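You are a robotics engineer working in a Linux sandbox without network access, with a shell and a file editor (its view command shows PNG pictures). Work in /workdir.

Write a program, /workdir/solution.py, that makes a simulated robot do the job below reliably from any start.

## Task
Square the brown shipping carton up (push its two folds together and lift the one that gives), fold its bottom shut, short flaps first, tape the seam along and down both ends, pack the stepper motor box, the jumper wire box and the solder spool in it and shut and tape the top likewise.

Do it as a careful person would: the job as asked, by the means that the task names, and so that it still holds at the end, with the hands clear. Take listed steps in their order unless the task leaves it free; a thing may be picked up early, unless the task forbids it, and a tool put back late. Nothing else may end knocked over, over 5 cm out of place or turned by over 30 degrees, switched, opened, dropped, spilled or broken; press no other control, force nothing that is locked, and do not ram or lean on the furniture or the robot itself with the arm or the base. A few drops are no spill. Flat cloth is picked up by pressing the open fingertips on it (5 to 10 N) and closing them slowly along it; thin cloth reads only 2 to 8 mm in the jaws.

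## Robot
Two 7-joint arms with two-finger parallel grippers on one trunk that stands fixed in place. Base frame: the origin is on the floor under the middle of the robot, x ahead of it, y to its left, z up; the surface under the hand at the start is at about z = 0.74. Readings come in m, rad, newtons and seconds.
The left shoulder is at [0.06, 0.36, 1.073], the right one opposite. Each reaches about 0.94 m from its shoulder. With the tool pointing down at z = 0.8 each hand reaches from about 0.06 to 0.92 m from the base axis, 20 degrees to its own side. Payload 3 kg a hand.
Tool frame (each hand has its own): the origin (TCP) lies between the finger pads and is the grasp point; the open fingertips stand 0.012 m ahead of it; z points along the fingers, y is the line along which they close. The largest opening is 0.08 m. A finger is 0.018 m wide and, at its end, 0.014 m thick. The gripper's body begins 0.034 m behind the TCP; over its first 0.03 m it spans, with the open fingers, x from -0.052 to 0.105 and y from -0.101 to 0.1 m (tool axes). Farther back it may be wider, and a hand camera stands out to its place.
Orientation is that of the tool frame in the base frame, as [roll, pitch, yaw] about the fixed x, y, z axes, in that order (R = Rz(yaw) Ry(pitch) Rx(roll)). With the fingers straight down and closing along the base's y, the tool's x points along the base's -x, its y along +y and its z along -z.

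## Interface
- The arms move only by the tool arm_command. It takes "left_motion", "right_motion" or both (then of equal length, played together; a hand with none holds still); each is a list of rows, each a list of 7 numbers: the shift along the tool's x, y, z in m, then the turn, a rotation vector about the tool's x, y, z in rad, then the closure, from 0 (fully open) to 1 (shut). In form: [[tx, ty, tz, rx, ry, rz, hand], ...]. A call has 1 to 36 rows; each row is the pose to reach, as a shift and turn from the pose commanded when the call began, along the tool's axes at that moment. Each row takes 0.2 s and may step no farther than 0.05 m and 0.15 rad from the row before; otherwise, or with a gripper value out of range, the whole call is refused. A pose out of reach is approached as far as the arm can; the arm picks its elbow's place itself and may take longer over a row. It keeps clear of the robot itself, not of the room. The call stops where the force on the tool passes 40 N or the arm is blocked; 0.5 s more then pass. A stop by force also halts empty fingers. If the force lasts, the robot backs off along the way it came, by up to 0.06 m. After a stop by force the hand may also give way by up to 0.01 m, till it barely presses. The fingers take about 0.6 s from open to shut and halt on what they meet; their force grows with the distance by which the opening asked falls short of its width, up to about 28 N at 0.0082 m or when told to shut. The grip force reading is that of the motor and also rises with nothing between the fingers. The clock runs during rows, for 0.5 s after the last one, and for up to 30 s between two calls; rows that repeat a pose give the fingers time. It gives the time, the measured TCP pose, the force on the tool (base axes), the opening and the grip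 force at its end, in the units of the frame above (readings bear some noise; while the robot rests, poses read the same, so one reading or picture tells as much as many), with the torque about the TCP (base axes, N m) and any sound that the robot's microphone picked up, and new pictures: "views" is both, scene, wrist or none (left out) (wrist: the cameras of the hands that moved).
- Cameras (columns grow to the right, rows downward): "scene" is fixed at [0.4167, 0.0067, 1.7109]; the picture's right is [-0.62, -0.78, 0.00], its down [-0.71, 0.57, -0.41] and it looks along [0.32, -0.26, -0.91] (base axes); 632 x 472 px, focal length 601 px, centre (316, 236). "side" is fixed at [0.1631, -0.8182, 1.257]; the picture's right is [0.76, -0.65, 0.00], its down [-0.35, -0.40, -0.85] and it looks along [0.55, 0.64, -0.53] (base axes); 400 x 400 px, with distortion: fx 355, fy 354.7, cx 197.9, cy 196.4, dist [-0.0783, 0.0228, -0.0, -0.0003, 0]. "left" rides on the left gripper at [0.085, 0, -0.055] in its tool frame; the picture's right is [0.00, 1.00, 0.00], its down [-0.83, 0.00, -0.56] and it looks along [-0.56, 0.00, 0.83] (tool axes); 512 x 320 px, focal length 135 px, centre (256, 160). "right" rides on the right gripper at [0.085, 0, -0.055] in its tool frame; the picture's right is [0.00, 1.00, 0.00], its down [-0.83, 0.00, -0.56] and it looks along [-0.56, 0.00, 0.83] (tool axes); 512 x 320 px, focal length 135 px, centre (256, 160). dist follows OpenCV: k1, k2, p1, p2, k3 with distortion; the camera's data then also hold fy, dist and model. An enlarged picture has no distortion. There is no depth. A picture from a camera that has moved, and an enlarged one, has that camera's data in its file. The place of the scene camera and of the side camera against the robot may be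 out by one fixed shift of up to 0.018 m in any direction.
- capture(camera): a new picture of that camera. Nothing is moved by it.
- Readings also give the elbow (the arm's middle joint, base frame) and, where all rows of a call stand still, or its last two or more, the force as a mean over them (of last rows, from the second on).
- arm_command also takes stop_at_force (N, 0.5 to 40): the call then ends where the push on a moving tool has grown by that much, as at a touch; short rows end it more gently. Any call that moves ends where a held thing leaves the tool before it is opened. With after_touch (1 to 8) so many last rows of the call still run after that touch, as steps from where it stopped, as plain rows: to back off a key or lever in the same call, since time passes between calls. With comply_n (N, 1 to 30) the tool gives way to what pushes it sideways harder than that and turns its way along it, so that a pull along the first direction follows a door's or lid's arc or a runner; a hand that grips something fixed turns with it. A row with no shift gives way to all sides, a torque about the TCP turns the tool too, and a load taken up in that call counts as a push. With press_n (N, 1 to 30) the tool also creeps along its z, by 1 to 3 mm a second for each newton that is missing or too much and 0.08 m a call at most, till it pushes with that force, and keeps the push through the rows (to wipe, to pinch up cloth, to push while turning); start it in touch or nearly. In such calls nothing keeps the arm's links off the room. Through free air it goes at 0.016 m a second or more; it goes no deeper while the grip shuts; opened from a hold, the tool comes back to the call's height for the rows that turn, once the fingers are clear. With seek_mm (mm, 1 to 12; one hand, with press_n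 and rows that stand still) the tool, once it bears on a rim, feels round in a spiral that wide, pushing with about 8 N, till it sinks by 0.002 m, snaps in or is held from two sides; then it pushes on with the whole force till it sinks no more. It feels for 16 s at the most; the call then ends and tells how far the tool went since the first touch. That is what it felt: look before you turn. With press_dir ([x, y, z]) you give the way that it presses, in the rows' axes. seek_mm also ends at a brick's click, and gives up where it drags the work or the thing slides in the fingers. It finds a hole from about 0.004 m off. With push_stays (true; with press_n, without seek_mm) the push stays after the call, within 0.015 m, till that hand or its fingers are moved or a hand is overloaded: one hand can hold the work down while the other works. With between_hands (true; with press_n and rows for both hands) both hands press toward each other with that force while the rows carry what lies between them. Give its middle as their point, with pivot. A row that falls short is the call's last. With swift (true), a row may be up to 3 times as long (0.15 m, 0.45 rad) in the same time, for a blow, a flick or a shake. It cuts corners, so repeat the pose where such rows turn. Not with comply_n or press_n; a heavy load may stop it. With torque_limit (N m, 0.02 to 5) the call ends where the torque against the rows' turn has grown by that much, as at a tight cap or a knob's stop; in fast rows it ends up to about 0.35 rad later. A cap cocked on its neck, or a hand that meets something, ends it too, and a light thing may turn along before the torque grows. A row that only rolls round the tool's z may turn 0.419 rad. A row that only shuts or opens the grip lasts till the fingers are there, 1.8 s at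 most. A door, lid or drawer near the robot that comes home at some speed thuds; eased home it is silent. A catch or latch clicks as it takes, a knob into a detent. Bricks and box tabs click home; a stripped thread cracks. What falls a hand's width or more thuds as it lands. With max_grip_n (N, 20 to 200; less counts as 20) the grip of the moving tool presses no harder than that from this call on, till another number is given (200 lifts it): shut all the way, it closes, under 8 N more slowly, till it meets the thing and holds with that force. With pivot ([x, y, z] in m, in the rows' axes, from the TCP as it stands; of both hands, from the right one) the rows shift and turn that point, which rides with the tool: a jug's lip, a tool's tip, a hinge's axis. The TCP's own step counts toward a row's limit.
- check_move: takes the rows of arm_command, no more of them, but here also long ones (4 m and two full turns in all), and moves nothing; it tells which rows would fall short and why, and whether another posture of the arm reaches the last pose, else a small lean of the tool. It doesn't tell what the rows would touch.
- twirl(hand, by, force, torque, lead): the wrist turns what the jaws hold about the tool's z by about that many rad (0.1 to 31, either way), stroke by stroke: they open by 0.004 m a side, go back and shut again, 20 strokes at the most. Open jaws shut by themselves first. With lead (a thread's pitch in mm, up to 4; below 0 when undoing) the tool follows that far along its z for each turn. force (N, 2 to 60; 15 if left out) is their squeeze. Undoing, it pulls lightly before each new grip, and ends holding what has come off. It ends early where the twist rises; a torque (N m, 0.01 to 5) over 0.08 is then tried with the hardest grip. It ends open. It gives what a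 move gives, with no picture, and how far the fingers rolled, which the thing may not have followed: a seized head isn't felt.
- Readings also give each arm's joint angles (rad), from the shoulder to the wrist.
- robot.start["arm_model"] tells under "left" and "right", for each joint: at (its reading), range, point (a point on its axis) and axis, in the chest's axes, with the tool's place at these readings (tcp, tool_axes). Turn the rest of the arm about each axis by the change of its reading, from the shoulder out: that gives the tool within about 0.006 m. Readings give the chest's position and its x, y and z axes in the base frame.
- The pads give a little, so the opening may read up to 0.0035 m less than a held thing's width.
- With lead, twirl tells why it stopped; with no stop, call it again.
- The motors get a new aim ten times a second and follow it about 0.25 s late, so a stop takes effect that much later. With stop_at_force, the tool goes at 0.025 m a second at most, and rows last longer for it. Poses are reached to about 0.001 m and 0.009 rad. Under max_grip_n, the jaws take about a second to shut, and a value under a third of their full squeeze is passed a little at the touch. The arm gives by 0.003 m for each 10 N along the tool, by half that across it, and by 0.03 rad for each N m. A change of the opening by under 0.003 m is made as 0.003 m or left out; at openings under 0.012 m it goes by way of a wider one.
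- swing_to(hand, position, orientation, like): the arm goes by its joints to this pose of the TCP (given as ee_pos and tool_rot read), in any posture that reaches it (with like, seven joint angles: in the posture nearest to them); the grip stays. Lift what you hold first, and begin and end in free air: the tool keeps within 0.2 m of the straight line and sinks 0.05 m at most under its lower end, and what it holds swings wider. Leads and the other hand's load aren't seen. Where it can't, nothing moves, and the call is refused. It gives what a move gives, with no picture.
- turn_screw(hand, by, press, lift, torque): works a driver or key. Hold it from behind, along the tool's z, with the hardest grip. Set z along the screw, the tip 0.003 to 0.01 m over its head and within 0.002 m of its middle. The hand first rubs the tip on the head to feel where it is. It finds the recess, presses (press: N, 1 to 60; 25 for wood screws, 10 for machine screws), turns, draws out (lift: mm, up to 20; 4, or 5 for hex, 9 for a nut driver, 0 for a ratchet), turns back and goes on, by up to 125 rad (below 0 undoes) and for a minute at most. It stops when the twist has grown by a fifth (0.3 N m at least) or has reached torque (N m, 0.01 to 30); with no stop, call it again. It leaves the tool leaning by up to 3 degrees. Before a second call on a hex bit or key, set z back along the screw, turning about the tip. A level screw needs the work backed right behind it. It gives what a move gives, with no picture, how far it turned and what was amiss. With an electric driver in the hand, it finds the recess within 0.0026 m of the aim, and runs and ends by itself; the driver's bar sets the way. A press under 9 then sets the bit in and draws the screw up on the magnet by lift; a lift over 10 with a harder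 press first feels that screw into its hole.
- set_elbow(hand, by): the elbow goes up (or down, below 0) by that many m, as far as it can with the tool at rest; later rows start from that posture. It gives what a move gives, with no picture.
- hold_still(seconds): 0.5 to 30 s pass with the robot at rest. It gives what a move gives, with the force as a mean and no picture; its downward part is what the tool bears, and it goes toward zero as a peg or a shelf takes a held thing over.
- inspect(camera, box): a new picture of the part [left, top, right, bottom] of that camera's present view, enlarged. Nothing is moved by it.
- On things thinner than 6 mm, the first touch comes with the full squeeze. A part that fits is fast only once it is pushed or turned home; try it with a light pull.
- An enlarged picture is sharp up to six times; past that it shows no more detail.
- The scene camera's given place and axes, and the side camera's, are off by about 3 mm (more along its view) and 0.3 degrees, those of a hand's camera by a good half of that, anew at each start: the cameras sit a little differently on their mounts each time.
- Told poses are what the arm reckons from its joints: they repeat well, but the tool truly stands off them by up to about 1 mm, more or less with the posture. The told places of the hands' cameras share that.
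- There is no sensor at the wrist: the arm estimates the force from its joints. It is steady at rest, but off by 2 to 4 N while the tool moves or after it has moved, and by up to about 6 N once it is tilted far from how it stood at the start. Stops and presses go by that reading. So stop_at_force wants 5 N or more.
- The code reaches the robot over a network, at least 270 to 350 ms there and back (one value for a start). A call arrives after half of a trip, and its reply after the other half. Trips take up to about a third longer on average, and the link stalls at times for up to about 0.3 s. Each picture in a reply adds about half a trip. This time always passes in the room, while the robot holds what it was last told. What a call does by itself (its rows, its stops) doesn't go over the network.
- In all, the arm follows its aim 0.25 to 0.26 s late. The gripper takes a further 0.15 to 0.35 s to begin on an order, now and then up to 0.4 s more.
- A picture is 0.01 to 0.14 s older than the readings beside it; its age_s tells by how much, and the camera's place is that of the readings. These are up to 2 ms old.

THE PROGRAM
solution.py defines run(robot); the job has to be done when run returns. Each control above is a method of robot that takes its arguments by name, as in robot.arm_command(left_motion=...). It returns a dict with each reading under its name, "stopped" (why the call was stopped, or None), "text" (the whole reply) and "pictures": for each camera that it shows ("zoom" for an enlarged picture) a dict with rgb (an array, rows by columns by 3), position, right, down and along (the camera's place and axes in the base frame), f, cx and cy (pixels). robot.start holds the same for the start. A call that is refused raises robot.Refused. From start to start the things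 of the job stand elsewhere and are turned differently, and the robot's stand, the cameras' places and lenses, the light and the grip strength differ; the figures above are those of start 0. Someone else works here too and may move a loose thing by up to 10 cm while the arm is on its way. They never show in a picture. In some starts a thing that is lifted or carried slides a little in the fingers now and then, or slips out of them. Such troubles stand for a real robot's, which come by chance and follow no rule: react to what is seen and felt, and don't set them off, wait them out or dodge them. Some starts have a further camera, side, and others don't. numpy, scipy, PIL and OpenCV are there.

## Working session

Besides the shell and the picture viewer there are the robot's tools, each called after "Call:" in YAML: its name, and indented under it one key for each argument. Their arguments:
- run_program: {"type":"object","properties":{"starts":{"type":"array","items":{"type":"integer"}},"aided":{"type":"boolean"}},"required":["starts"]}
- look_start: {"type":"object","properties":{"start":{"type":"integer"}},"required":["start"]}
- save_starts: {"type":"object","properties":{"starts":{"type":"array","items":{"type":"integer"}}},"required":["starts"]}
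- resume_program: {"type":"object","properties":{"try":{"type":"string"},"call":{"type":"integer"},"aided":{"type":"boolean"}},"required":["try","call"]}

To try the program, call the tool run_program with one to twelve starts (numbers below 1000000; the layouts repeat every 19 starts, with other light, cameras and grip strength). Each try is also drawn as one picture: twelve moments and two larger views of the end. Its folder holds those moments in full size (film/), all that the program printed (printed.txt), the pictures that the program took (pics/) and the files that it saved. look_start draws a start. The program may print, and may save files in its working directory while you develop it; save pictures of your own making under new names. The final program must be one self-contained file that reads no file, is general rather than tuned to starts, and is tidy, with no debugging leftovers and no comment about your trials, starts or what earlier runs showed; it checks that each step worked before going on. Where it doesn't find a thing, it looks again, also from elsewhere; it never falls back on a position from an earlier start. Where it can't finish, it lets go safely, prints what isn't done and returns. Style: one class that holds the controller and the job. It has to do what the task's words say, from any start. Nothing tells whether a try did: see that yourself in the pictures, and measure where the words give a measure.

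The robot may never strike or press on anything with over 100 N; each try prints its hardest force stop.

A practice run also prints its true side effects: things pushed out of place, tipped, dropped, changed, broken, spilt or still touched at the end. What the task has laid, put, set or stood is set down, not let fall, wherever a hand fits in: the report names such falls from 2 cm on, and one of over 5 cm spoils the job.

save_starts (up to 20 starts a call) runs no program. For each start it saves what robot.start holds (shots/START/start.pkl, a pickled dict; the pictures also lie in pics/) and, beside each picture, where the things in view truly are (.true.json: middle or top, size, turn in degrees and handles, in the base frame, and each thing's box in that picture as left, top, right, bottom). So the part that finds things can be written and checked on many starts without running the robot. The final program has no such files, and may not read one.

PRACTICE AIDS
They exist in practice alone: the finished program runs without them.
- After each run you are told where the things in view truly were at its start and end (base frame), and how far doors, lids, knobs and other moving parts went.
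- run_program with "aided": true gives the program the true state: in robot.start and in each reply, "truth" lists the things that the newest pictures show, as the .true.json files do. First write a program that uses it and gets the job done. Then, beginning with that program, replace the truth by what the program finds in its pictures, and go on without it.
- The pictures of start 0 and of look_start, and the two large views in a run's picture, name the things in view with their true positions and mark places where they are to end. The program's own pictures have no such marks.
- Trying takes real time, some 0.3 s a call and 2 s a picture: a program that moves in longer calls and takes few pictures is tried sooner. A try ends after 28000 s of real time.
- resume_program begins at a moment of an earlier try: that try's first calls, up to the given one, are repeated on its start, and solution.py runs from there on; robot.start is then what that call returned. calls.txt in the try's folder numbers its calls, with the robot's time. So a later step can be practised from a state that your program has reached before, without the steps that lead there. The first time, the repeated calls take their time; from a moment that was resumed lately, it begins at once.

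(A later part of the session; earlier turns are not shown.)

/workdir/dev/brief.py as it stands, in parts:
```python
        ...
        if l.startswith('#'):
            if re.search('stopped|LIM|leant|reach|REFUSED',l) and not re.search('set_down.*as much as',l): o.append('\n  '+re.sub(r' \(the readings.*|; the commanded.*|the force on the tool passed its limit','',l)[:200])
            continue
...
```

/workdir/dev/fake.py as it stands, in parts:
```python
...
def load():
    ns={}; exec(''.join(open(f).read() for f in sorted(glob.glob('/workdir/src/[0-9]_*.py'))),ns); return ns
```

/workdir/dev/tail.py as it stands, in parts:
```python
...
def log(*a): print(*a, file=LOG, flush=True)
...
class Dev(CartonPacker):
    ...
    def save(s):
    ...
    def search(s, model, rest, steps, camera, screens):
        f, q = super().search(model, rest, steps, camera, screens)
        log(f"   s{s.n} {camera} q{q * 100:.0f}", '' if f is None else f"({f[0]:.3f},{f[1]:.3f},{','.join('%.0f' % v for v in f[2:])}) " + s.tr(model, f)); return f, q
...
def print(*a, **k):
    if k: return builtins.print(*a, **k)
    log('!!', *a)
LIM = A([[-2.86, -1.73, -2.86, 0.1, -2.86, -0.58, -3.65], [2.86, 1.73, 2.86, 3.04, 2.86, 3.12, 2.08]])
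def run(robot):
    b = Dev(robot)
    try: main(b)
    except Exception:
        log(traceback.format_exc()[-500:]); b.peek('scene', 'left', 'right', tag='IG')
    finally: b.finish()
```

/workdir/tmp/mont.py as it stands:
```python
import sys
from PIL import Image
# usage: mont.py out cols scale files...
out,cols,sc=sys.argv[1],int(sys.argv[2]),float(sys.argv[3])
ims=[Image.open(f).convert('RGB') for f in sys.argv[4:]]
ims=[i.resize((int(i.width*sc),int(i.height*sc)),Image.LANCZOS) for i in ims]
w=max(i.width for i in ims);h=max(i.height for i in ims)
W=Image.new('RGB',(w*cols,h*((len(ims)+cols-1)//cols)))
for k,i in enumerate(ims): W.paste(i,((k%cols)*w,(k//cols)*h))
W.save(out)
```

```bash
cd /workdir; python3 dev/brief.py 074 | grep -av "roll |r.*LIM\|alig s q9\|lies l q[6-9]\| q0 $" | cut -c1-200
```

```text
##### 074_start1
[0]@6 t4
  #21 t37 reach_in |l e[0,0,0] F[0,-2,-1] |r e[0,0,0] F[0,-1,-1]
  #39 t70 reach_in |l e[0,0,0] F[2,0,0] |r e[0,0,0] F[0,-1,-1]
  #57 t104 reach_in |l e[0,0,0] F[2,-2,-2] |r e[1,0,-1] F[0,-1,-1]
  #69 t126 reach_in |l e[0,0,0] F[1,-2,0] |r e[0,0,0] F[1,-1,-1] [1]@136 t244 [2]@155 t274 [3]@173 t306 [4]@191 t339 [5]@208 t365
  #306 t547 reach_in |l e[0,0,1] F[1,-3,1] |r e[-1,0,0] F[0,-2,-1] [9]@317 t569
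  #328 t584 reach_in |l e[0,0,0] F[2,0,1] |r e[0,0,0] F[0,0,-1] [10]@339 t604
  #348 t616 reach_in |l e[0,0,1] F[3,0,-1] |r e[0,0,0] F[-1,0,-1] [11]@359 t637 [12]@380 t675 [13]@397 t701
== DONE 437
##### 074_start12
[0]@6 t5
  #21 t25 reach_in |l e[0,-1,0] F[2,-3,2] |r e[-1,0,0] F[-2,1,0]
  #39 t60 reach_in |l e[0,0,1] F[2,-1,1] |r e[0,0,0] F[-2,0,0]
!! (stopped in row 4 (left hand): the held thing left the tool; the commanded pose is now the measured one).
  #44 t68 shift_item |l e[0,0,0] F[2,-3,2] stopped in row 4 (left hand): the held thing left the tool
  #56 t91 reach_in |l e[0,0,1] F[1,-1,2] |r e[0,0,0] F[-1,0,-1]
  #74 t124 reach_in |l e[0,0,-1] F[1,-1,0] |r e[0,0,0] F[-2,0,0] [1]@139 t234 [2]@158 t262 [3]@176 t296 [4]@194 t331 [5]@211 t359
   s213 scene q54 (0.615,-0.779,261,180,0,0) tape gun
  #309 t541 reach_in |l e[0,-1,0] F[0,-1,0] |r e[0,0,0] F[0,-1,0]
!! (stopped in row 7 (left hand): the held thing left the tool; the commanded pose is now the measured one).
  #314 t550 lower_into |l e[0,0,0] F[2,-2,-1] heard: thud stopped in row 7 (left hand): the held thing left the tool
   m324 lies l q36 (0.547,0.023,37) d63 jumper w err(-231,-139,-147.0)
  #336 t587 reach_in |l e[0,-1,1] F[0,-1,0] |r e[0,-1,-1] F[-1,0,-1]
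  #357 t627 reach_in |l e[0,0,0] F[2,-1,-1] |r e[0,0,0] F[-2,0,-1]
!! (stopped in row 7 (left hand): the held thing left the tool; the commanded pose is now the measured one).
  #362 t637 lower_into |l e[0,0,0] F[2,-1,-1] heard: thud stopped in row 7 (left hand): the held thing left the tool
   m372 lies l q18 (0.577,-0.010,111) d23 jumper w err(-216,-186,110.4)
  #384 t672 reach_in |l e[1,-1,1] F[1,0,2] |r e[0,-1,0] F[-2,1,0]
!! (stopped in row 3 (left hand): the held thing left the tool; the commanded pose is now the measured one).
  #389 t680 shift_item |l e[0,0,0] F[1,-1,0] stopped in row 3 (left hand): the held thing left the tool
  #404 t703 reach_in |l e[0,0,0] F[0,-1,0] |r e[0,0,0] F[0,-1,-1]
  #425 t744 reach_in |l e[0,0,0] F[1,0,-2] |r e[0,0,0] F[-2,0,0]
!! (stopped in row 4 (left hand): the held thing left the tool; the commanded pose is now the measured one).
  #430 t752 lower_into |l e[0,0,0] F[2,-1,-1] stopped in row 4 (left hand): the held thing left the tool
   m440 lies l q35 (0.555,0.015,24) d53 jumper w err(-235,-229,-161.5)
  #452 t790 reach_in |l e[0,0,-1] F[1,-1,-2] |r e[0,0,0] F[0,1,0]
  #474 t827 reach_in |l e[0,0,0] F[-1,-1,2] |r e[0,0,0] F[-2,0,0] [10]@485 t848
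  #494 t864 reach_in |l e[0,-1,0] F[1,-1,0] |r e[1,0,0] F[-1,1,0] [11]@505 t885 [12]@526 t922 [13]@543 t948
== DONE 583
##### 074_start14
[0]@6 t5
   s8 scene q81 (0.620,-0.346,132) flat car err(96,1,-89.1)
   m11 alig s q76 (0.535,-0.341,42) d14 flat car err(11,6,0.8)
  #21 t25 reach_in |l e[0,0,0] F[-1,-1,-2] |r e[-1,0,0] F[0,2,-2]
   m35 alig s q76 (0.535,-0.341,42) d14 flat car err(11,6,0.7)
  #39 t60 reach_in |l e[0,0,0] F[1,0,-2] |r e[0,0,0] F[1,1,-1]
   m53 alig s q77 (0.535,-0.341,42) d14 flat car err(11,6,0.9)
  #57 t91 reach_in |l e[0,0,0] F[-2,1,-2] |r e[0,-1,0] F[1,3,-2]
   m71 alig s q77 (0.535,-0.341,42) d15 flat car err(11,6,0.8)
   m180 meas slr q94 (0.582,-0.031,21,3,109,-1) d0 standing err(2,5,0.3) T bw:93 lbf:106 rbf:106 [5]@194 t330
   m287 meas sl q78 (0.784,0.206,-180) d6 jumper w err(4,6,-0.1)
   m289 meas sl q55 (0.681,0.215,-255) d5 solder s err(2,5,0.0)
  #292 t512 reach_in |l e[0,0,1] F[1,1,-2] |r e[0,0,0] F[1,0,-1]
!! the jumper wire box has been moved.
   m302 meas sl q78 (0.852,0.206,-179) d68 jumper w err(5,7,1.5)
   m304 meas sl q58 (0.681,0.215,-255) d0 solder s err(2,5,0.0)
  #307 t535 reach_in |l e[0,0,1] F[0,2,-1] |r e[1,0,0] F[1,0,-2]
   m317 meas sl q79 (0.812,0.168,-181) d5 jumper w err(4,6,0.2)
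   m319 meas sl q57 (0.681,0.215,-255) d0 solder s err(2,5,0.0)
   m321 meas sl q65 (0.744,0.076,-402) d4 stepper  err(4,6,3.0)
  #322 t556 reach_in |l e[0,0,0] F[0,2,0] |r e[0,1,-1] F[2,0,-2]
   m338 meas sl q82 (0.796,0.216,-360) d9 jumper w err(3,6,-0.2)
   m340 meas sl q57 (0.681,0.215,-255) d0 solder s err(2,5,0.0)
  #343 t598 reach_in |l e[0,0,0] F[1,1,1] |r e[1,0,0] F[1,1,-2] [9]@354 t620
   m362 meas sl q58 (0.681,0.215,-255) d0 solder s err(2,5,0.0)
  #365 t636 reach_in |l e[1,0,1] F[0,0,-2] |r e[0,-1,0] F[1,0,-1] [10]@376 t657
  #385 t673 reach_in |l e[0,0,0] F[1,2,-2] |r e[0,-1,0] F[1,0,-1] [11]@396 t693 [12]@417 t732 [13]@434 t758
== DONE 474
##### 074_start19
[0]@6 t4
   m10 meas lr q97 (0.581,-0.367,25) d8 flat car err(5,1,0.5)
  #21 t23 reach_in |l e[0,0,0] F[0,-2,0] |r e[-1,0,0] F[0,1,1]
  #39 t56 reach_in |l e[0,-1,0] F[-1,-2,0] |r e[0,0,0] F[1,0,0]
  #57 t84 reach_in |l e[0,0,0] F[2,-2,-2] |r e[0,1,0] F[2,0,1] [1]@122 t197 [2]@141 t226 [3]@159 t255 [4]@177 t287 [5]@194 t314
   m200 conf r q46 (0.683,-0.618,56,270,23,0) d6 tape gun err(-26,34,22.4) tilt0 dz0
!! the thing has been moved.
!! the tape does not take hold.
!! the tape does not take hold.
!! (stopped in row 6 (right hand): the held thing left the tool; the commanded pose is now the measured one).
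  #437 t872 run_tape |r e[0,0,0] F[-4,0,4] gap0.0 stopped in row 6 (right hand): the held thing left the tool
   m443 meas sr q0 (1.283,-1.284,140,0,0,0) d880 tape gun err(646,-1019,-40.9)
   m449 conf r q64 (0.639,-0.261,181,0,0,0) d2 tape gun err(2,3,0.4)
!! (stopped in row 2 (right hand): the force on the tool passed its limit at 40 N (the readings are from after
  #451 t893 slide_gun |r e[0,0,0] F[0,-1,5] stopped in row 2 (right hand):  at 40 N
   m458 conf r q64 (0.640,-0.261,181,0,0,0) d2 tape gun err(2,3,0.4)
  #474 t941 go_home |r e[0,0,0] F[-1,0,1] LIM q[-0.91,-0.38,0.7,2.49,0.29,0.96,-3.64]
   m477 meas sr q83 (0.609,-0.519,4,0,0,0) d11 tape gun err(9,0,-1.0)
   m488 meas r q88 (0.605,-0.518,5,0,0,0) d5 tape gun err(5,1,-0.4)
!! (stopped in row 9 (right hand): the held thing left the tool; the commanded pose is now the measured one).
  #611 t1254 run_tape |r e[0,0,0] F[-4,-1,4] gap0.0 heard: thud stopped in row 9 (right hand): the held thing left the tool
   m617 meas sr q0 (1.230,-0.971,303,0,0,0) d631 tape gun err(502,-672,121.6) tilt90 dz17
   s619 scene q84 (0.729,-0.270,181,270,23,0) tape gun err(2,0,0.4) tilt90 dz17
   m621 meas sr q81 (0.728,-0.269,181,270,23,0) d1 tape gun err(2,1,0.1) tilt90 dz17
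   m623 conf r q90 (0.727,-0.269,181,270,23,0) d1 tape gun err(0,1,0.1) tilt90 dz17
   m634 conf r q64 (0.603,-0.440,166,0,0,0) d1 tape gun err(2,1,0.3)
   m653 meas sr q83 (0.608,-0.518,4,0,0,0) d9 tape gun err(9,-0,-1.3)
   m664 meas r q89 (0.604,-0.517,4,0,0,0) d5 tape gun err(5,1,-0.6)
!! (a pose is out of reach).
  #679 t1394 put_gun_back |r e[0,0,0] F[-3,0,0] gap22.1 LIM q[1.28,-0.77,-0.7,3.03,2.39,0.59,-1.01] right hand out of reach (row 1: the arm would meet the robot's body; short by 0.047 m and 0.0 rad)
  #680 t1395 put_gun_back |r e[0,0,0] F[-3,0,0] gap22.1 LIM q[1.28,-0.77,-0.7,3.03,2.39,0.59,-1.01] right hand out of reach (row 1: the arm would meet the robot's body; short by 0.047 m and 0.0 rad)
  #681 t1397 back_off |l e[-1,1,0] F[0,0,-1] |r e[-1,1,0] F[-3,0,5] LIM q[1.32,-1.01,-0.51,2.9,2.43,0.22,-0.86] heard: snap, thud
  #682 t1399 go_home |l e[-1,0,0] F[-1,-1,-2] |r e[0,0,0] F[-4,-1,5] LIM q[1.56,-1.72,-1.0,2.72,2.17,-0.5,-1.22]
   m686 meas sr q0 (1.133,-0.440,41,270,0,0) d534 tape gun err(830,-392,-150.3) tilt90 dz-81
   s688 scene q83 (0.325,-0.045,195,270,-25,0) tape gun err(-2,-1,4.4) tilt90 dz-81
   m690 meas sr q63 (0.342,-0.047,210,270,-25,0) d17 tape gun err(15,-4,18.6) tilt90 dz-81
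   m692 conf r q50 (0.438,-0.009,210,270,-25,0) d103 tape gun err(111,34,18.6) tilt90 dz-81
!! the thing has been moved.
   m697 meas sr q64 (0.346,-0.047,-146,270,-25,0) d4 tape gun err(19,-4,22.5) tilt90 dz-81
   m699 conf r q52 (0.479,0.008,-146,270,-25,0) d144 tape gun err(152,51,22.5) tilt90 dz-81
!! the thing has been moved.
RuntimeError: it failed again and again
##### 074_start21
[0]@6 t5
   m20 meas l q0 (0.851,-0.009,30) d0 stepper  err(3,1,-0.3)
   s21 left q59 (0.295,0.269,316) stepper  err(-553,279,-74.4)
  #27 t40 reach_in |l e[1,0,0] F[2,-1,0] |r e[0,0,0] F[2,1,1]
   m44 meas l q0 (0.845,-0.009,31) d0 stepper  err(-3,1,0.8)
   m47 meas l q0 (0.851,-0.009,30) d0 stepper  err(3,1,-0.4)
   s48 left q61 (0.295,0.269,327) stepper  err(-553,279,-62.8)
  #54 t87 reach_in |l e[0,-1,1] F[-2,-1,2] |r e[-1,0,0] F[1,0,0]
   m71 meas l q0 (0.845,-0.009,31) d0 stepper  err(-3,1,0.5)
   m74 meas l q0 (0.851,-0.009,29) d0 stepper  err(3,1,-0.8)
   s75 left q50 (0.803,0.213,20) stepper  err(-45,223,-10.0)
  #81 t133 reach_in |l e[0,0,2] F[-2,0,-1] |r e[1,0,0] F[0,1,2]
   m92 meas l q0 (0.797,0.015,36) d7 stepper  err(-7,-1,6.7)
   m95 meas l q0 (0.802,0.018,34) d5 stepper  err(-2,2,5.5)
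   s96 left q58 (0.297,0.269,311) stepper  err(-507,253,-77.8)
   s98 scene q59 (0.806,0.017,29) stepper  err(2,1,-0.3)
  #103 t168 reach_in |l e[0,-1,0] F[-2,0,-1] |r e[0,0,0] F[2,0,1] [1]@154 t258 [2]@173 t288 [3]@191 t319 [4]@209 t352 [5]@226 t378
   s228 scene q51 (0.586,-0.594,195,180,0,0) tape gun
  #325 t561 reach_in |l e[0,-1,0] F[-2,0,0] |r e[0,0,0] F[1,2,1]
  #347 t596 reach_in |l e[0,0,0] F[1,0,1] |r e[0,0,0] F[0,2,0] [10]@358 t615
  #367 t629 reach_in |l e[0,0,0] F[0,-1,0] |r e[-1,0,0] F[1,0,1] [11]@378 t648 [12]@399 t685 [13]@416 t711
   m429 meas r q89 (0.730,-0.568,1,0,0,0) d5 tape gun err(5,-1,-0.7)
== DONE 456
##### 074_start22
[0]@6 t5
  #21 t31 reach_in |l e[-1,0,0] F[0,1,-1] |r e[0,0,-1] F[1,0,0]
  #33 t51 reach_in |l e[0,0,0] F[0,-1,0] |r e[0,0,-1] F[1,1,0]
  #51 t84 reach_in |l e[0,0,1] F[-1,-1,2] |r e[0,0,0] F[1,0,-2]
  #69 t115 reach_in |l e[0,0,1] F[1,0,0] |r e[0,0,0] F[1,-1,-1] [1]@134 t220 [2]@153 t248 [3]@171 t278 [4]@189 t313 [5]@206 t339
   s208 scene q53 (0.627,-0.796,241,180,0,0) tape gun
   m316 meas sl q85 (0.746,0.073,-315) d3 stepper  err(5,2,-0.1)
  #317 t539 reach_in |l e[0,-1,0] F[-3,0,0] |r e[0,0,0] F[2,0,-2] [9]@328 t560
   m338 meas sl q85 (0.746,0.073,-315) d0 stepper  err(5,2,-0.5)
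  #339 t574 reach_in |l e[-1,0,0] F[0,1,-2] |r e[0,0,0] F[1,0,-1] [10]@350 t593
   m358 meas sl q84 (0.746,0.073,-315) d0 stepper  err(5,2,-0.2)
  #359 t608 reach_in |l e[0,0,0] F[0,0,0] |r e[0,0,0] F[0,-1,0] [11]@370 t627 [12]@391 t663 [13]@408 t688
== DONE 448
##### 074_start24
[0]@6 t5
   m20 meas l q32 (0.727,0.003,162) d34 stepper  err(-23,-17,95.2)
   m22 meas l q78 (0.737,0.023,61) d9 stepper  err(-13,3,-5.6)
  #23 t29 reach_in |l e[0,0,0] F[1,0,0] |r e[1,0,0] F[0,-2,-1]
  #41 t63 reach_in |l e[0,0,0] F[0,-1,-2] |r e[0,0,0] F[0,-1,0]
   m58 meas l q75 (0.744,0.020,65) d2 stepper  err(-6,-0,-2.3)
  #59 t98 reach_in |l e[0,0,0] F[0,0,0] |r e[0,0,0] F[1,0,-3] [1]@124 t212 [2]@143 t243
   m146 meas slr q85 (0.580,-0.041,89,-0,-1,-1) d0 standing err(1,-1,-1.3) T bw:90 [3]@161 t275 [4]@179 t309 [5]@196 t336
   m270 meas slr q93 (0.585,-0.040,19,-3,3,-1) d1 standing err(5,-1,-0.7) T bw:92 [8]@283 t506
  #293 t521 reach_in |l e[0,0,0] F[1,0,-1] |r e[0,0,-1] F[0,-1,-2]
  #315 t559 reach_in |l e[0,0,0] F[0,-1,-1] |r e[0,0,0] F[2,-1,-2] [10]@326 t580
  #335 t596 reach_in |l e[0,0,0] F[0,-1,0] |r e[0,0,0] F[0,-1,0] [11]@346 t616
   m352 meas slr q85 (0.583,-0.043,19,-0,-0,-55) d1 standing err(3,-1,-0.1) T btf:-56 bw:92 ftf:-56 [12]@367 t654 [13]@384 t681
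== DONE 424
##### 074_start25
[0]@6 t5
  #21 t28 reach_in |l e[-1,0,1] F[0,1,1] |r e[-1,0,0] F[1,-1,2]
  #39 t59 reach_in |l e[0,-1,0] F[0,-2,0] |r e[0,0,0] F[0,0,3]
   m40 take l q49 (0.557,0.055,-18) d44 stepper  err(-8,12,-79.1)
!! the stepper motor box has been moved.
  #51 t74 reach_in |l e[-1,-1,-1] F[-3,0,1] |r e[0,0,0] F[0,0,2]
   m68 meas l q66 (0.743,0.042,-404) d7 stepper  err(-5,4,0.8)
  #69 t105 reach_in |l e[0,0,0] F[-1,0,-1] |r e[0,0,0] F[0,0,0]
!! (a pose is out of reach).
  #74 t112 shift_item |l e[0,0,0] F[0,0,-3] gap49.7 left hand out of reach (row 3: the arm is stretched; short by 0.0 m and 0.087 rad)
  #75 t114 put_item_bac |l e[0,0,0] F[-1,2,-3] gap49.7 left hand out of reach (row 3: the arm is stretched; short by 0.011 m and 0.0 rad)
  #76 t115 put_item_bac |l e[0,0,0] F[-2,0,-3] gap49.7 left hand out of reach (row 2: the arm is stretched; short by 0.025 m and 0.0 rad)
  #77 t118 back_off |l e[0,0,0] F[-1,0,0] |r e[0,0,0] F[1,1,1] left hand out of reach (row 4: the arm is stretched; short by 0.012 m and 0.0 rad) heard: thud
   m86 meas l q65 (0.739,0.044,-414) d11 stepper  err(-5,4,0.5)
  #87 t131 reach_in |l e[-1,0,-1] F[0,-1,-1] |r e[0,0,0] F[0,0,0]
   m88 take l q71 (0.742,0.045,-413) d3 stepper  err(-2,5,0.8)
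   m104 meas l q79 (0.735,0.046,-133) d16 stepper  err(-11,10,2.5)
  #105 t164 reach_in |l e[0,0,1] F[-2,1,-1] |r e[0,0,0] F[0,0,0]
!! the stepper motor box has been moved.
   m116 meas l q79 (0.741,0.041,-136) d8 stepper  err(-5,5,-0.8)
  #117 t182 reach_in |l e[0,0,0] F[-1,0,0] |r e[0,0,0] F[0,0,2]
!! (a pose is out of reach).
  #122 t190 shift_item |l e[0,0,0] F[0,0,-2] gap55.6 left hand out of reach (row 3: the arm is stretched; short by 0.001 m and 0.105 rad)
  #123 t192 put_item_bac |l e[0,0,0] F[-2,-1,-3] gap55.6 left hand out of reach (row 4: the arm is stretched; short by 0.039 m and 0.0 rad)
  #124 t193 put_item_bac |l e[0,0,0] F[-1,0,-4] gap55.6 left hand out of reach (row 1: the arm is stretched; short by 0.02 m and 0.0 rad)
  #125 t195 back_off |l e[0,0,0] F[-1,2,-1] |r e[0,0,0] F[1,-1,0] left hand out of reach (row 4: the arm is stretched; short by 0.02 m and 0.0 rad) heard: thud
   m134 meas l q75 (0.742,0.043,-144) d7 stepper  err(-4,6,0.4)
   m150 meas l q78 (0.742,0.043,-145) d1 stepper  err(-4,6,-0.5) [1]@168 t275 [2]@187 t304 [3]@205 t337
   m223 meas slr q95 (0.586,-0.035,21,5,110,0) d5 standing err(5,1,0.0) T bw:93 lbf:104 rbf:104 [4]@223 t371 [5]@240 t399
   s242 scene q49 (0.602,-0.601,242,180,0,0) tape gun
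   m245 meas sr q85 (0.678,-0.485,8,0,0,0) d1 tape gun err(7,-3,-1.6)
   m280 meas sr q86 (0.680,-0.487,8,0,0,0) d6 tape gun err(8,-5,-2.1)
   m283 meas slr q91 (0.589,-0.037,22,5,93,87) d2 standing err(5,0,0.4) T bw:93 ftf:2 lbf:94 rbf:96 [6]@283 t489
   m312 meas slr q91 (0.586,-0.038,20,-2,3,2) d6 standing err(6,1,0.5) T bw:92 lbf:92 [7]@312 t539
   m315 meas slr q91 (0.586,-0.038,20,-2,3,1) d0 standing err(6,1,0.4) T bw:92 lbf:92
   m328 meas slr q91 (0.585,-0.038,21,-1,3,-57) d1 standing err(6,1,0.7) T btf:-56 bw:92 ftf:-56 lbf:92 [8]@328 t566
   m331 meas slr q92 (0.585,-0.038,21,-1,-1,-57) d1 standing err(5,1,0.6) T btf:-56 bw:92 ftf:-56 lbf:92
   m337 meas sl q80 (0.751,0.039,-144) d9 stepper  err(5,2,0.5)
  #338 t581 reach_in |l e[0,1,0] F[0,0,0] |r e[-1,0,0] F[0,0,2] [9]@349 t603
   m359 meas sl q79 (0.751,0.040,-143) d0 stepper  err(5,3,1.0)
  #360 t619 reach_in |l e[0,0,0] F[-2,-2,-2] |r e[0,0,0] F[1,-1,1]
   m374 meas slr q88 (0.584,-0.039,21,-1,3,-58) d1 standing err(6,1,0.1) T btf:-56 bw:92 ftf:-56 lbf:91
   m378 meas sl q80 (0.751,0.040,-143) d0 stepper  err(5,3,1.0)
  #379 t650 reach_in |l e[0,0,0] F[-2,0,0] |r e[0,0,0] F[0,-1,3] [10]@390 t670
   m396 meas slr q87 (0.584,-0.039,21,-1,3,-58) d1 standing err(6,1,-0.2) T btf:-56 bw:92 ftf:-56
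   m398 meas sl q80 (0.751,0.040,-143) d0 stepper  err(5,3,1.0)
  #399 t684 reach_in |l e[0,-1,0] F[-1,-1,-1] |r e[0,0,0] F[1,-1,2]
   m407 meas slr q87 (0.584,-0.039,21,-1,3,-58) d0 standing err(6,1,-0.3) T btf:-56 bw:92 ftf:-56
   m409 meas sl q66 (0.780,0.150,-144) d6 stepper  err(4,3,-0.4)
  #410 t705 reach_in |l e[0,0,-1] F[-1,-2,-1] |r e[0,0,0] F[1,-1,1] [11]@421 t724
   m427 meas slr q84 (0.584,-0.038,21,-1,3,-58) d0 standing err(6,2,-0.2) T btf:-56 bw:92 ftf:-56
   m442 meas slr q85 (0.585,-0.037,22,-1,94,-57) d1 standing err(4,1,1.1) T btf:-56 bw:92 ftf:-56 ltf:92 rtf:98 [12]@442 t762
   m445 meas slr q85 (0.585,-0.038,22,-1,172,-57) d0 standing err(4,0,1.1) T btf:-56 bw:92 ftf:-56 ltf:92 rtf:98 [13]@459 t789
   m461 meas sr q85 (0.679,-0.486,8,0,0,0) d1 tape gun err(7,-5,-2.2)
   m472 meas r q88 (0.677,-0.484,9,0,0,0) d3 tape gun err(5,-2,-0.9)
   m496 meas sr q86 (0.679,-0.487,8,0,0,0) d5 tape gun err(7,-4,-1.9)
== DONE 499
##### 074_start26
[0]@6 t4
   m17 meas l q79 (0.865,0.144,40) d3 solder s err(5,1,0.0)
  #21 t22 reach_in |l e[0,-1,0] F[1,-1,0] |r e[0,0,0] F[2,-2,2]
   m34 meas lr q96 (0.653,-0.146,27) d1 flat car err(3,-5,0.6)
   m51 meas l q80 (0.865,0.144,40) d0 solder s err(5,1,0.0)
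   m64 meas lr q97 (0.550,-0.090,90) d7 flat car err(-1,-5,0.1) [1]@86 t129 [2]@105 t156 [3]@123 t186 [4]@141 t218
   m158 meas slr q96 (0.584,-0.053,21,3,101,43) d9 standing err(2,-5,0.0) T bbf:45 bw:93 fbf:45 lbf:99 rbf:93 [5]@158 t244
   m165 meas slr q96 (0.583,-0.053,21,3,96,42) d0 standing err(1,-5,-0.1) T bbf:45 bw:93 fbf:45 lbf:99 rbf:93
   m252 meas sl q69 (0.865,0.143,40) d2 solder s err(5,-0,0.0)
  #255 t416 reach_in |l e[0,0,1] F[0,-1,0] |r e[0,0,0] F[3,0,2]
!! the jumper wire box has been moved.
   m265 meas sl q0 (0.883,0.222,-104) d174 jumper w err(230,-47,-146.9)
   m271 meas sl q70 (0.865,0.143,40) d0 solder s err(5,-0,0.0)
  #274 t437 reach_in |l e[0,0,0] F[1,-1,0] |r e[-1,0,0] F[2,-1,1]
   m293 meas sl q70 (0.865,0.143,40) d0 solder s err(5,-0,0.0)
  #296 t474 reach_in |l e[0,0,0] F[0,0,0] |r e[0,0,-1] F[2,0,1] [10]@307 t496
  #316 t510 reach_in |l e[0,0,0] F[1,-2,0] |r e[0,0,0] F[3,0,2] [11]@327 t530 [12]@348 t570 [13]@365 t596
== DONE 405
##### 074_start27
[0]@6 t6
   s16 scene q32 (0.701,-0.010,0) solder s err(2,1,0.0)
  #22 t32 reach_in |l e[0,0,0] F[-2,1,0] |r e[-1,0,0] F[3,-1,-2]
  #34 t59 reach_in |l e[0,0,0] F[1,0,0] |r e[-1,0,0] F[0,-1,-2]
  #46 t84 reach_in |l e[0,0,0] F[0,-1,-2] |r e[0,0,0] F[1,0,-2]
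  #64 t117 reach_in |l e[0,0,0] F[0,1,-1] |r e[0,0,0] F[0,1,-2]
  #82 t146 reach_in |l e[1,-1,0] F[-1,0,-1] |r e[0,0,0] F[1,-2,-2]
  #94 t165 reach_in |l e[0,0,0] F[0,-1,-2] |r e[0,0,0] F[0,0,-3] [1]@159 t276 [2]@178 t303 [3]@196 t334 [4]@214 t368 [5]@231 t394
   s233 scene q60 (0.640,-0.648,260,270,-25,0) tape gun
  #330 t570 reach_in |l e[-1,0,0] F[0,1,-1] |r e[0,0,0] F[2,0,-3] [9]@341 t592
  #352 t608 reach_in |l e[0,0,0] F[-1,1,-2] |r e[0,0,0] F[1,-1,-1]
   m353 take l q0 (0.729,0.326,-450) d144 solder s err(-159,61,0.0)
!! the solder spool has been moved.
   m362 meas sl q0 (0.930,0.077,-450) d176 solder s err(42,-188,0.0)
  #369 t634 reach_in |l e[0,0,0] F[-2,3,-1] |r e[0,-1,0] F[0,0,-1] [10]@380 t655
  #389 t668 reach_in |l e[0,0,0] F[0,-1,-2] |r e[0,0,0] F[0,0,-1] [11]@400 t688 [12]@421 t728 [13]@438 t754
== DONE 478
```

```bash
cd /workdir; sed -i "s/'stopped|LIM|leant|reach|REFUSED'/'stopped|LIM|leant|of reach|REFUSED'/" dev/brief.py; cat > dev/b.sh <<'P'
#!/bin/bash
python3 /workdir/dev/brief.py "$@" | grep -av "roll |r.*LIM\|alig s q9\|lies l q[6-9]\| q0 $\|meas slr q[89]\|meas s\?l q[5-9].*err(-\?[0-7],-\?[0-7],\|s[0-9]* scene q[3-6].*tape gun$" | cut -c1-170
P
chmod +x dev/b.sh; sed -n '/== 5/,$p' runs/074_start19/log.txt | grep -av "go_home\|put_gun\|take_gun\|hold_flaps" | sed 's/tape gun //; s/standing //; s/|r //' | cut -c1-110 | sed -n 1,75p
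```

```text
== 5 tape the bottom @194 t314
#195 t318 locate e[1,1,0] F[0,1,1]
   s196 scene q80 (0.694,-0.616,59,270,23,0) tape gun
   m198 meas sr q71 (0.685,-0.613,56,270,23,0) d10 tape gun
#199 t324 topple_gun e[0,1,0] F[0,0,0]
   m200 conf r q46 (0.683,-0.618,56,270,23,0) d6 err(-26,34,22.4) tilt0 dz0
!! Starting over, since the thing has been moved.
#201 t327 back_off |l e[0,0,0] F[-1,-3,0] e[1,0,0] F[-1,2,1]
   m205 meas sr q84 (0.702,-0.628,33,0,0,0) d23 tape gun
   m208 meas slr q91 (0.585,-0.036,22,4,99,44) d0 err(3,2,0.8) T bbf:45 bw:93 fbf:44 lbf:98 rbf:98
   m212 conf slr q95 (0.586,-0.035,22,4,99,44) d2 err(4,3,0.8) T bbf:45 bw:93 fbf:44 lbf:98 rbf:98
   m216 meas r q89 (0.695,-0.627,34,0,0,0) d8 err(3,2,0.1)
#218 t352 seize e[0,0,0] F[-1,0,2] gap22.1
#220 t359 run_tape e[0,0,0] F[-3,0,0] gap22.1
#221 t364 run_tape e[0,0,0] F[-2,0,0] gap22.1
#222 t367 roll e[1,-1,0] F[2,1,0] gap22.4
#223 t369 roll e[0,0,0] F[-2,1,1] gap22.1
#224 t371 roll e[1,0,0] F[0,2,0] gap22.6 heard: rip
#225 t376 roll e[0,0,0] F[-2,-1,1] gap22.1 heard: rip
#226 t377 run_tape e[0,0,2] F[-2,-1,7] gap22.1 heard: rip
#227 t381 run_tape |l e[0,0,0] F[0,0,-2]
#228 t382 run_tape |l e[0,0,6] F[-2,0,11]
#229 t388 roll e[0,0,1] F[-3,0,4] gap22.4 heard: rip, rip, rip, rip
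#230 t392 roll e[-1,0,-1] F[-6,-2,1] gap23.1 LIM q[-0.06,-0.25,0.16,2.9,1.51,1.5,-0.65]
#231 t393 roll e[-1,0,-1] F[-5,0,0] gap23.4 LIM q[-0.06,-0.2,0.16,2.9,1.51,1.49,-0.7]
#232 t395 run_tape e[0,0,0] F[-2,0,0] gap23.4 heard: snap
#233 t399 run_tape e[0,0,0] F[-1,0,-1] gap22.1
#234 t400 run_tape |l e[-1,0,-1] F[-2,-2,-2]
#236 t410 release e[0,0,0] F[0,-1,2]
   m242 meas sr q83 (0.709,-0.624,33,0,0,0) d15 tape gun
   m245 meas slr q95 (0.586,-0.037,22,4,88,89) d1 err(3,1,0.1) T bw:93 lbf:96 rbf:96
   m249 conf slr q95 (0.587,-0.036,22,4,88,89) d2 err(4,3,0.1) T bw:93 lbf:96 rbf:96
   m253 meas r q89 (0.702,-0.623,34,0,0,0) d8 err(4,2,-0.3)
#255 t443 seize e[0,0,0] F[-1,0,5] gap22.1
#257 t450 run_tape e[0,0,0] F[-1,0,-1] gap22.1
#258 t455 run_tape e[0,0,1] F[-2,0,1] gap22.1
#259 t458 roll e[1,0,0] F[0,1,0] gap22.6
#260 t459 roll e[0,0,0] F[-2,1,-1] gap22.1
#261 t462 roll e[1,0,1] F[1,2,-1] gap22.6
#262 t464 roll e[1,-1,0] F[-2,0,-1] gap22.1
#263 t466 roll e[1,0,0] F[0,1,-1] gap22.9 heard: rip
#264 t470 roll e[0,0,1] F[-3,0,5] gap22.1 heard: snap, rip
#265 t472 run_tape e[0,0,2] F[-4,0,9] gap22.1
#266 t476 run_tape |l e[0,1,1] F[-2,0,-2]
#267 t477 run_tape |l e[0,-1,6] F[-2,-1,10]
#268 t483 roll e[0,0,1] F[-2,0,4] gap22.6 heard: rip, rip, rip, rip
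#269 t487 roll e[-1,-1,-1] F[-5,-1,0] gap23.4 LIM q[-0.08,-0.24,0.17,2.9,1.5,1.51,-0.65]
#270 t488 roll e[0,0,0] F[-6,0,0] gap23.4
#271 t490 run_tape e[-1,0,0] F[-3,0,0] gap23.4 heard: snap
#272 t493 run_tape e[0,-1,0] F[-2,1,0] gap22.1
#273 t495 run_tape |l e[0,0,0] F[0,-1,-2]
#275 t506 release e[0,0,2] F[0,0,2]
   m281 meas sr q83 (0.713,-0.622,32,0,0,0) d19 tape gun
   m284 meas slr q95 (0.586,-0.036,23,5,89,89) d1 err(3,2,0.7) T bw:93 lbf:96 rbf:96
   m288 conf slr q94 (0.587,-0.035,23,5,89,89) d1 err(4,3,0.7) T bw:93 lbf:96 rbf:96
   m292 meas r q89 (0.705,-0.621,34,0,0,0) d8 err(4,2,-0.4)
#294 t539 seize e[0,0,0] F[-1,0,3] gap22.1
#296 t546 run_tape e[0,0,0] F[-2,2,0] gap22.1
#297 t551 run_tape e[0,0,0] F[-3,0,0] gap22.1
#298 t554 roll e[1,0,0] F[0,0,-1] gap22.6
#299 t556 roll e[0,0,0] F[-3,0,-1] gap22.1
#300 t558 roll e[1,0,0] F[0,2,-1] gap22.9 heard: rip
#301 t563 roll e[0,0,1] F[-3,0,1] gap22.1 heard: rip, rip
#302 t564 run_tape e[-1,0,3] F[-4,0,7] gap22.1
#303 t568 run_tape |l e[1,1,0] F[-3,0,-1]
#304 t569 run_tape |l e[0,-1,6] F[-3,0,10]
#305 t575 roll e[0,0,0] F[-3,0,6] gap22.6 heard: rip, rip, rip, rip
#306 t579 roll e[-1,0,0] F[-5,1,0] gap23.1
#307 t580 roll e[-1,0,0] F[-6,0,0] gap23.4
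#308 t583 run_tape e[0,0,0] F[-3,0,-1] gap23.4
#309 t584 run_tape e[-1,0,-1] F[-5,0,-2] gap23.4 heard: snap
#310 t587 run_tape e[0,-1,0] F[-2,1,0] gap22.1
#311 t589 run_tape |l e[0,0,0] F[-2,0,-2]
#313 t599 release e[0,0,0] F[-1,1,1]
   m319 meas sr q84 (0.707,-0.627,32,0,0,0) d13 tape gun
```

```bash
cd /workdir; python3 - <<'P'
import glob,json
fs=sorted(glob.glob('runs/074_start19/pics/*.png'))
print(len(fs))
calls=[l.split() for l in open('runs/074_start19/calls.txt') if l[0].isdigit()]
pc=[c[0] for c in calls if c[3] in('inspect','capture')]
print(len(pc)); 
open('dev/pic.py','w').write('''import glob,sys,subprocess
"""pic.py run cols scale calls...: montage of the pictures taken by these calls"""
d=sorted(glob.glob(f'/workdir/runs/{sys.argv[1]}*'),key=len)[0]
fs=[f for f in sorted(glob.glob(d+'/pics/*.png')) if not f.split('/')[-1].startswith('000')]
pc=[int(c[0]) for c in (l.split() for l in open(d+'/calls.txt') if l[0].isdigit()) if c[3] in('inspect','capture')]
pc=pc[len(pc)-len(fs):]
subprocess.run(['python3','/workdir/tmp/mont.py','/workdir/tmp/m.png',sys.argv[2],sys.argv[3]]+[fs[pc.index(int(c))] for c in sys.argv[4:]])
''')
print(fs[:6])
P
python3 dev/pic.py 074_start19 3 0.62 243 244 245
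```

```text
246
242
['runs/074_start19/pics/000_left.png', 'runs/074_start19/pics/000_right.png', 'runs/074_start19/pics/000_scene.png', 'runs/074_start19/pics/000_side.png', 'runs/074_start19/pics/004_scene.png', 'runs/074_start19/pics/005_left.png']
```

View /workdir/tmp/m.png

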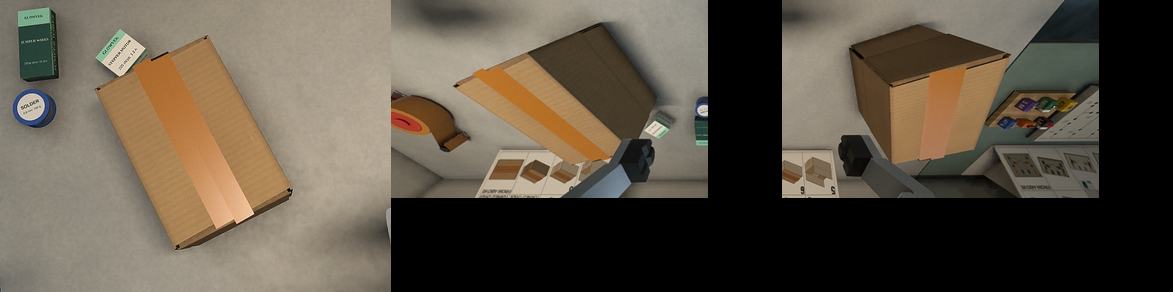

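```bash
cd /workdir; python3 - <<'P'
import glob,subprocess
from PIL import Image
def get(run,c):
    subprocess.run(['python3','dev/pic.py',run,'1','1',str(c)]); return Image.open('tmp/m.png').copy()
a=get('074_start19',243); 
import re
L=open('runs/074_start22/log.txt').read(); n=int(re.search(r'== 6 .*@(\d+)',L)[1])
b=get('074_start22',n-2)
W=Image.new('RGB',(1200,450))
for k,i in enumerate((a,b)):
    W.paste(i.crop((260,270,500,450)).resize((600,450),Image.LANCZOS),(600*k,0))
W.save('tmp/m.png')
P
grep -a -A12 "roll.*heard: rip$" runs/074_start22/log.txt | head -14 | cut -c1-130
```

```text
#228 t379 roll |r e[2,0,0] F[5,3,-6] gap22.1 heard: rip
#229 t384 roll |r e[0,0,2] F[-1,1,4] gap22.1 heard: rip, rip, rip
#230 t385 run_tape |r e[0,0,2] F[-2,1,4] gap22.1
#231 t389 run_tape |l e[0,0,0] F[-2,2,-1]
#232 t390 run_tape |l e[-1,-1,6] F[-6,1,11]
#233 t396 roll |r e[0,1,2] F[-1,4,4] gap22.1 heard: rip, rip, rip, rip
#234 t400 roll |r e[-2,0,0] F[-5,0,-3] gap22.1 LIM q[-0.02,-0.29,0.16,2.93,1.57,1.47,-0.63] heard: rip
#235 t401 roll |r e[-2,-1,-1] F[-7,2,-3] gap22.1 LIM q[-0.02,-0.24,0.16,2.92,1.57,1.47,-0.67] heard: rip
#236 t403 run_tape |r e[-1,0,0] F[-5,1,-7] gap22.1 heard: snap
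#237 t406 run_tape |r e[0,0,0] F[-2,3,-6] gap22.1
#238 t408 run_tape |l e[0,0,0] F[-3,2,-1]
#239 t416 put_gun_back |r e[0,0,1] F[0,-1,0] gap22.1 heard: thud
#240 t417 put_gun_back |r e[0,0,5] F[1,-1,5] gap22.1
#241 t419 release |r e[1,0,5] F[1,0,-1]
```

View /workdir/tmp/m.png

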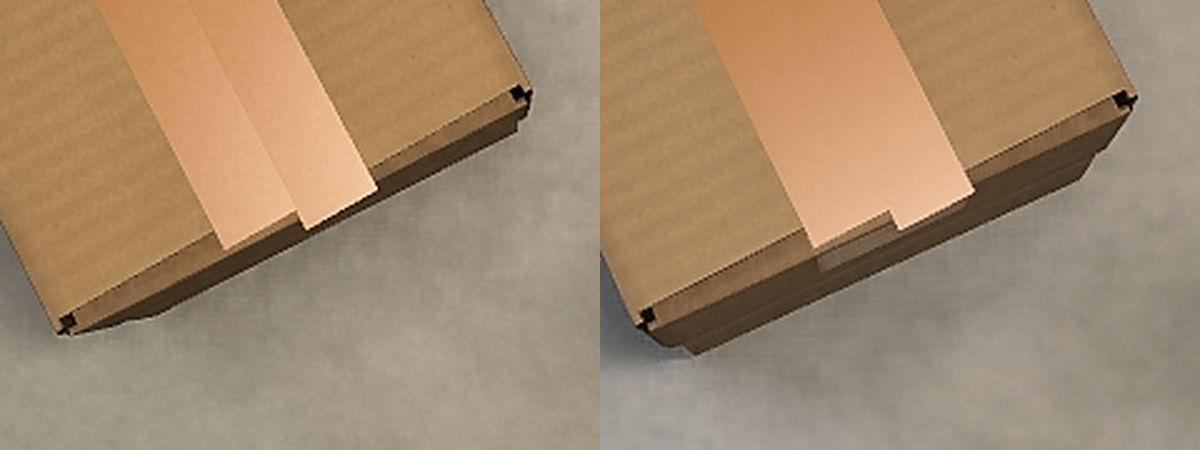

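```bash
cd /workdir; cat dev/lib2.py; python3 - <<'P'
import pickle
s=pickle.load(open('/workdir/shots/0/start.pkl','rb'))
import json,glob
for f in glob.glob('/workdir/shots/*/pics/*.true.json'):
    t=[x for x in json.load(open(f)) if 'tape' in x.get('name','')] if isinstance(json.load(open(f)),list) else []
    if t: print(t); break
P
```

```text
def walls(b, rim):
    c, yaw = b.carton; ax = rot(Z, yaw); top = c + Z * (rim - TABLE)
    b.go_home()
    b.move(right=[(top + ax @ A([-.16, 0, .12]), down(yaw), 0), (top + ax @ A([-.16, 0, .03]), down(yaw, -12), 0)])
    b.zoom('right', top + ax @ A([-.113, 0, -.04]), .16)
    b.move(right=[(top + ax @ A([-.16, 0, .12]), down(yaw), 0)])
    b.move(right=b.turning('right', top + ax @ A([.14, 0, .1]), yaw + 180))
    b.move(right=[(top + ax @ A([.15, 0, .035]), down(yaw + 180, -10), 0)])
    b.zoom('right', top + ax @ A([.113, 0, -.04]), .16)
    b.move(right=[(top + ax @ A([.14, 0, .12]), down(yaw + 180), 0)])
    b.go_home()
    b.zoom('scene', top, .3)
def probe(b, rim, tag=''):
    """true roller place in the carton's frame, and the gun's tilt"""
    n0 = b.n; b.call('capture', camera='scene'); t = b.T.get('red tape gun')
    if not t or t['n'] <= n0: b.call('capture', camera='left'); t = b.T.get('red tape gun')
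    if not t or t['n'] <= n0: return log('   no truth')
    w = b.T['c inside']; yaw = 22 + wrap(w['yaw'] - 22, 180); ax = rot(Z, yaw)
    top = A([*w['top'][:2], rim + CARD / 2]) - ax @ X * .002
    d = (A(t['centre']) - t['handles'][0]) @ ax; tilt = np.degrees(np.arctan2(d[0], -d[2])) - 10.9
    h = (A(t['handles'][0]) - top) @ ax; r = h + A([.234 * sin(tilt) - .03 * cos(tilt), d[1] * 2.5, -.234 * cos(tilt) - .03 * sin(tilt)])
    log(f'   PROBE {tag} tilt{tilt:.1f} roller{np.round(r * 1000).astype(int).tolist()}')
```

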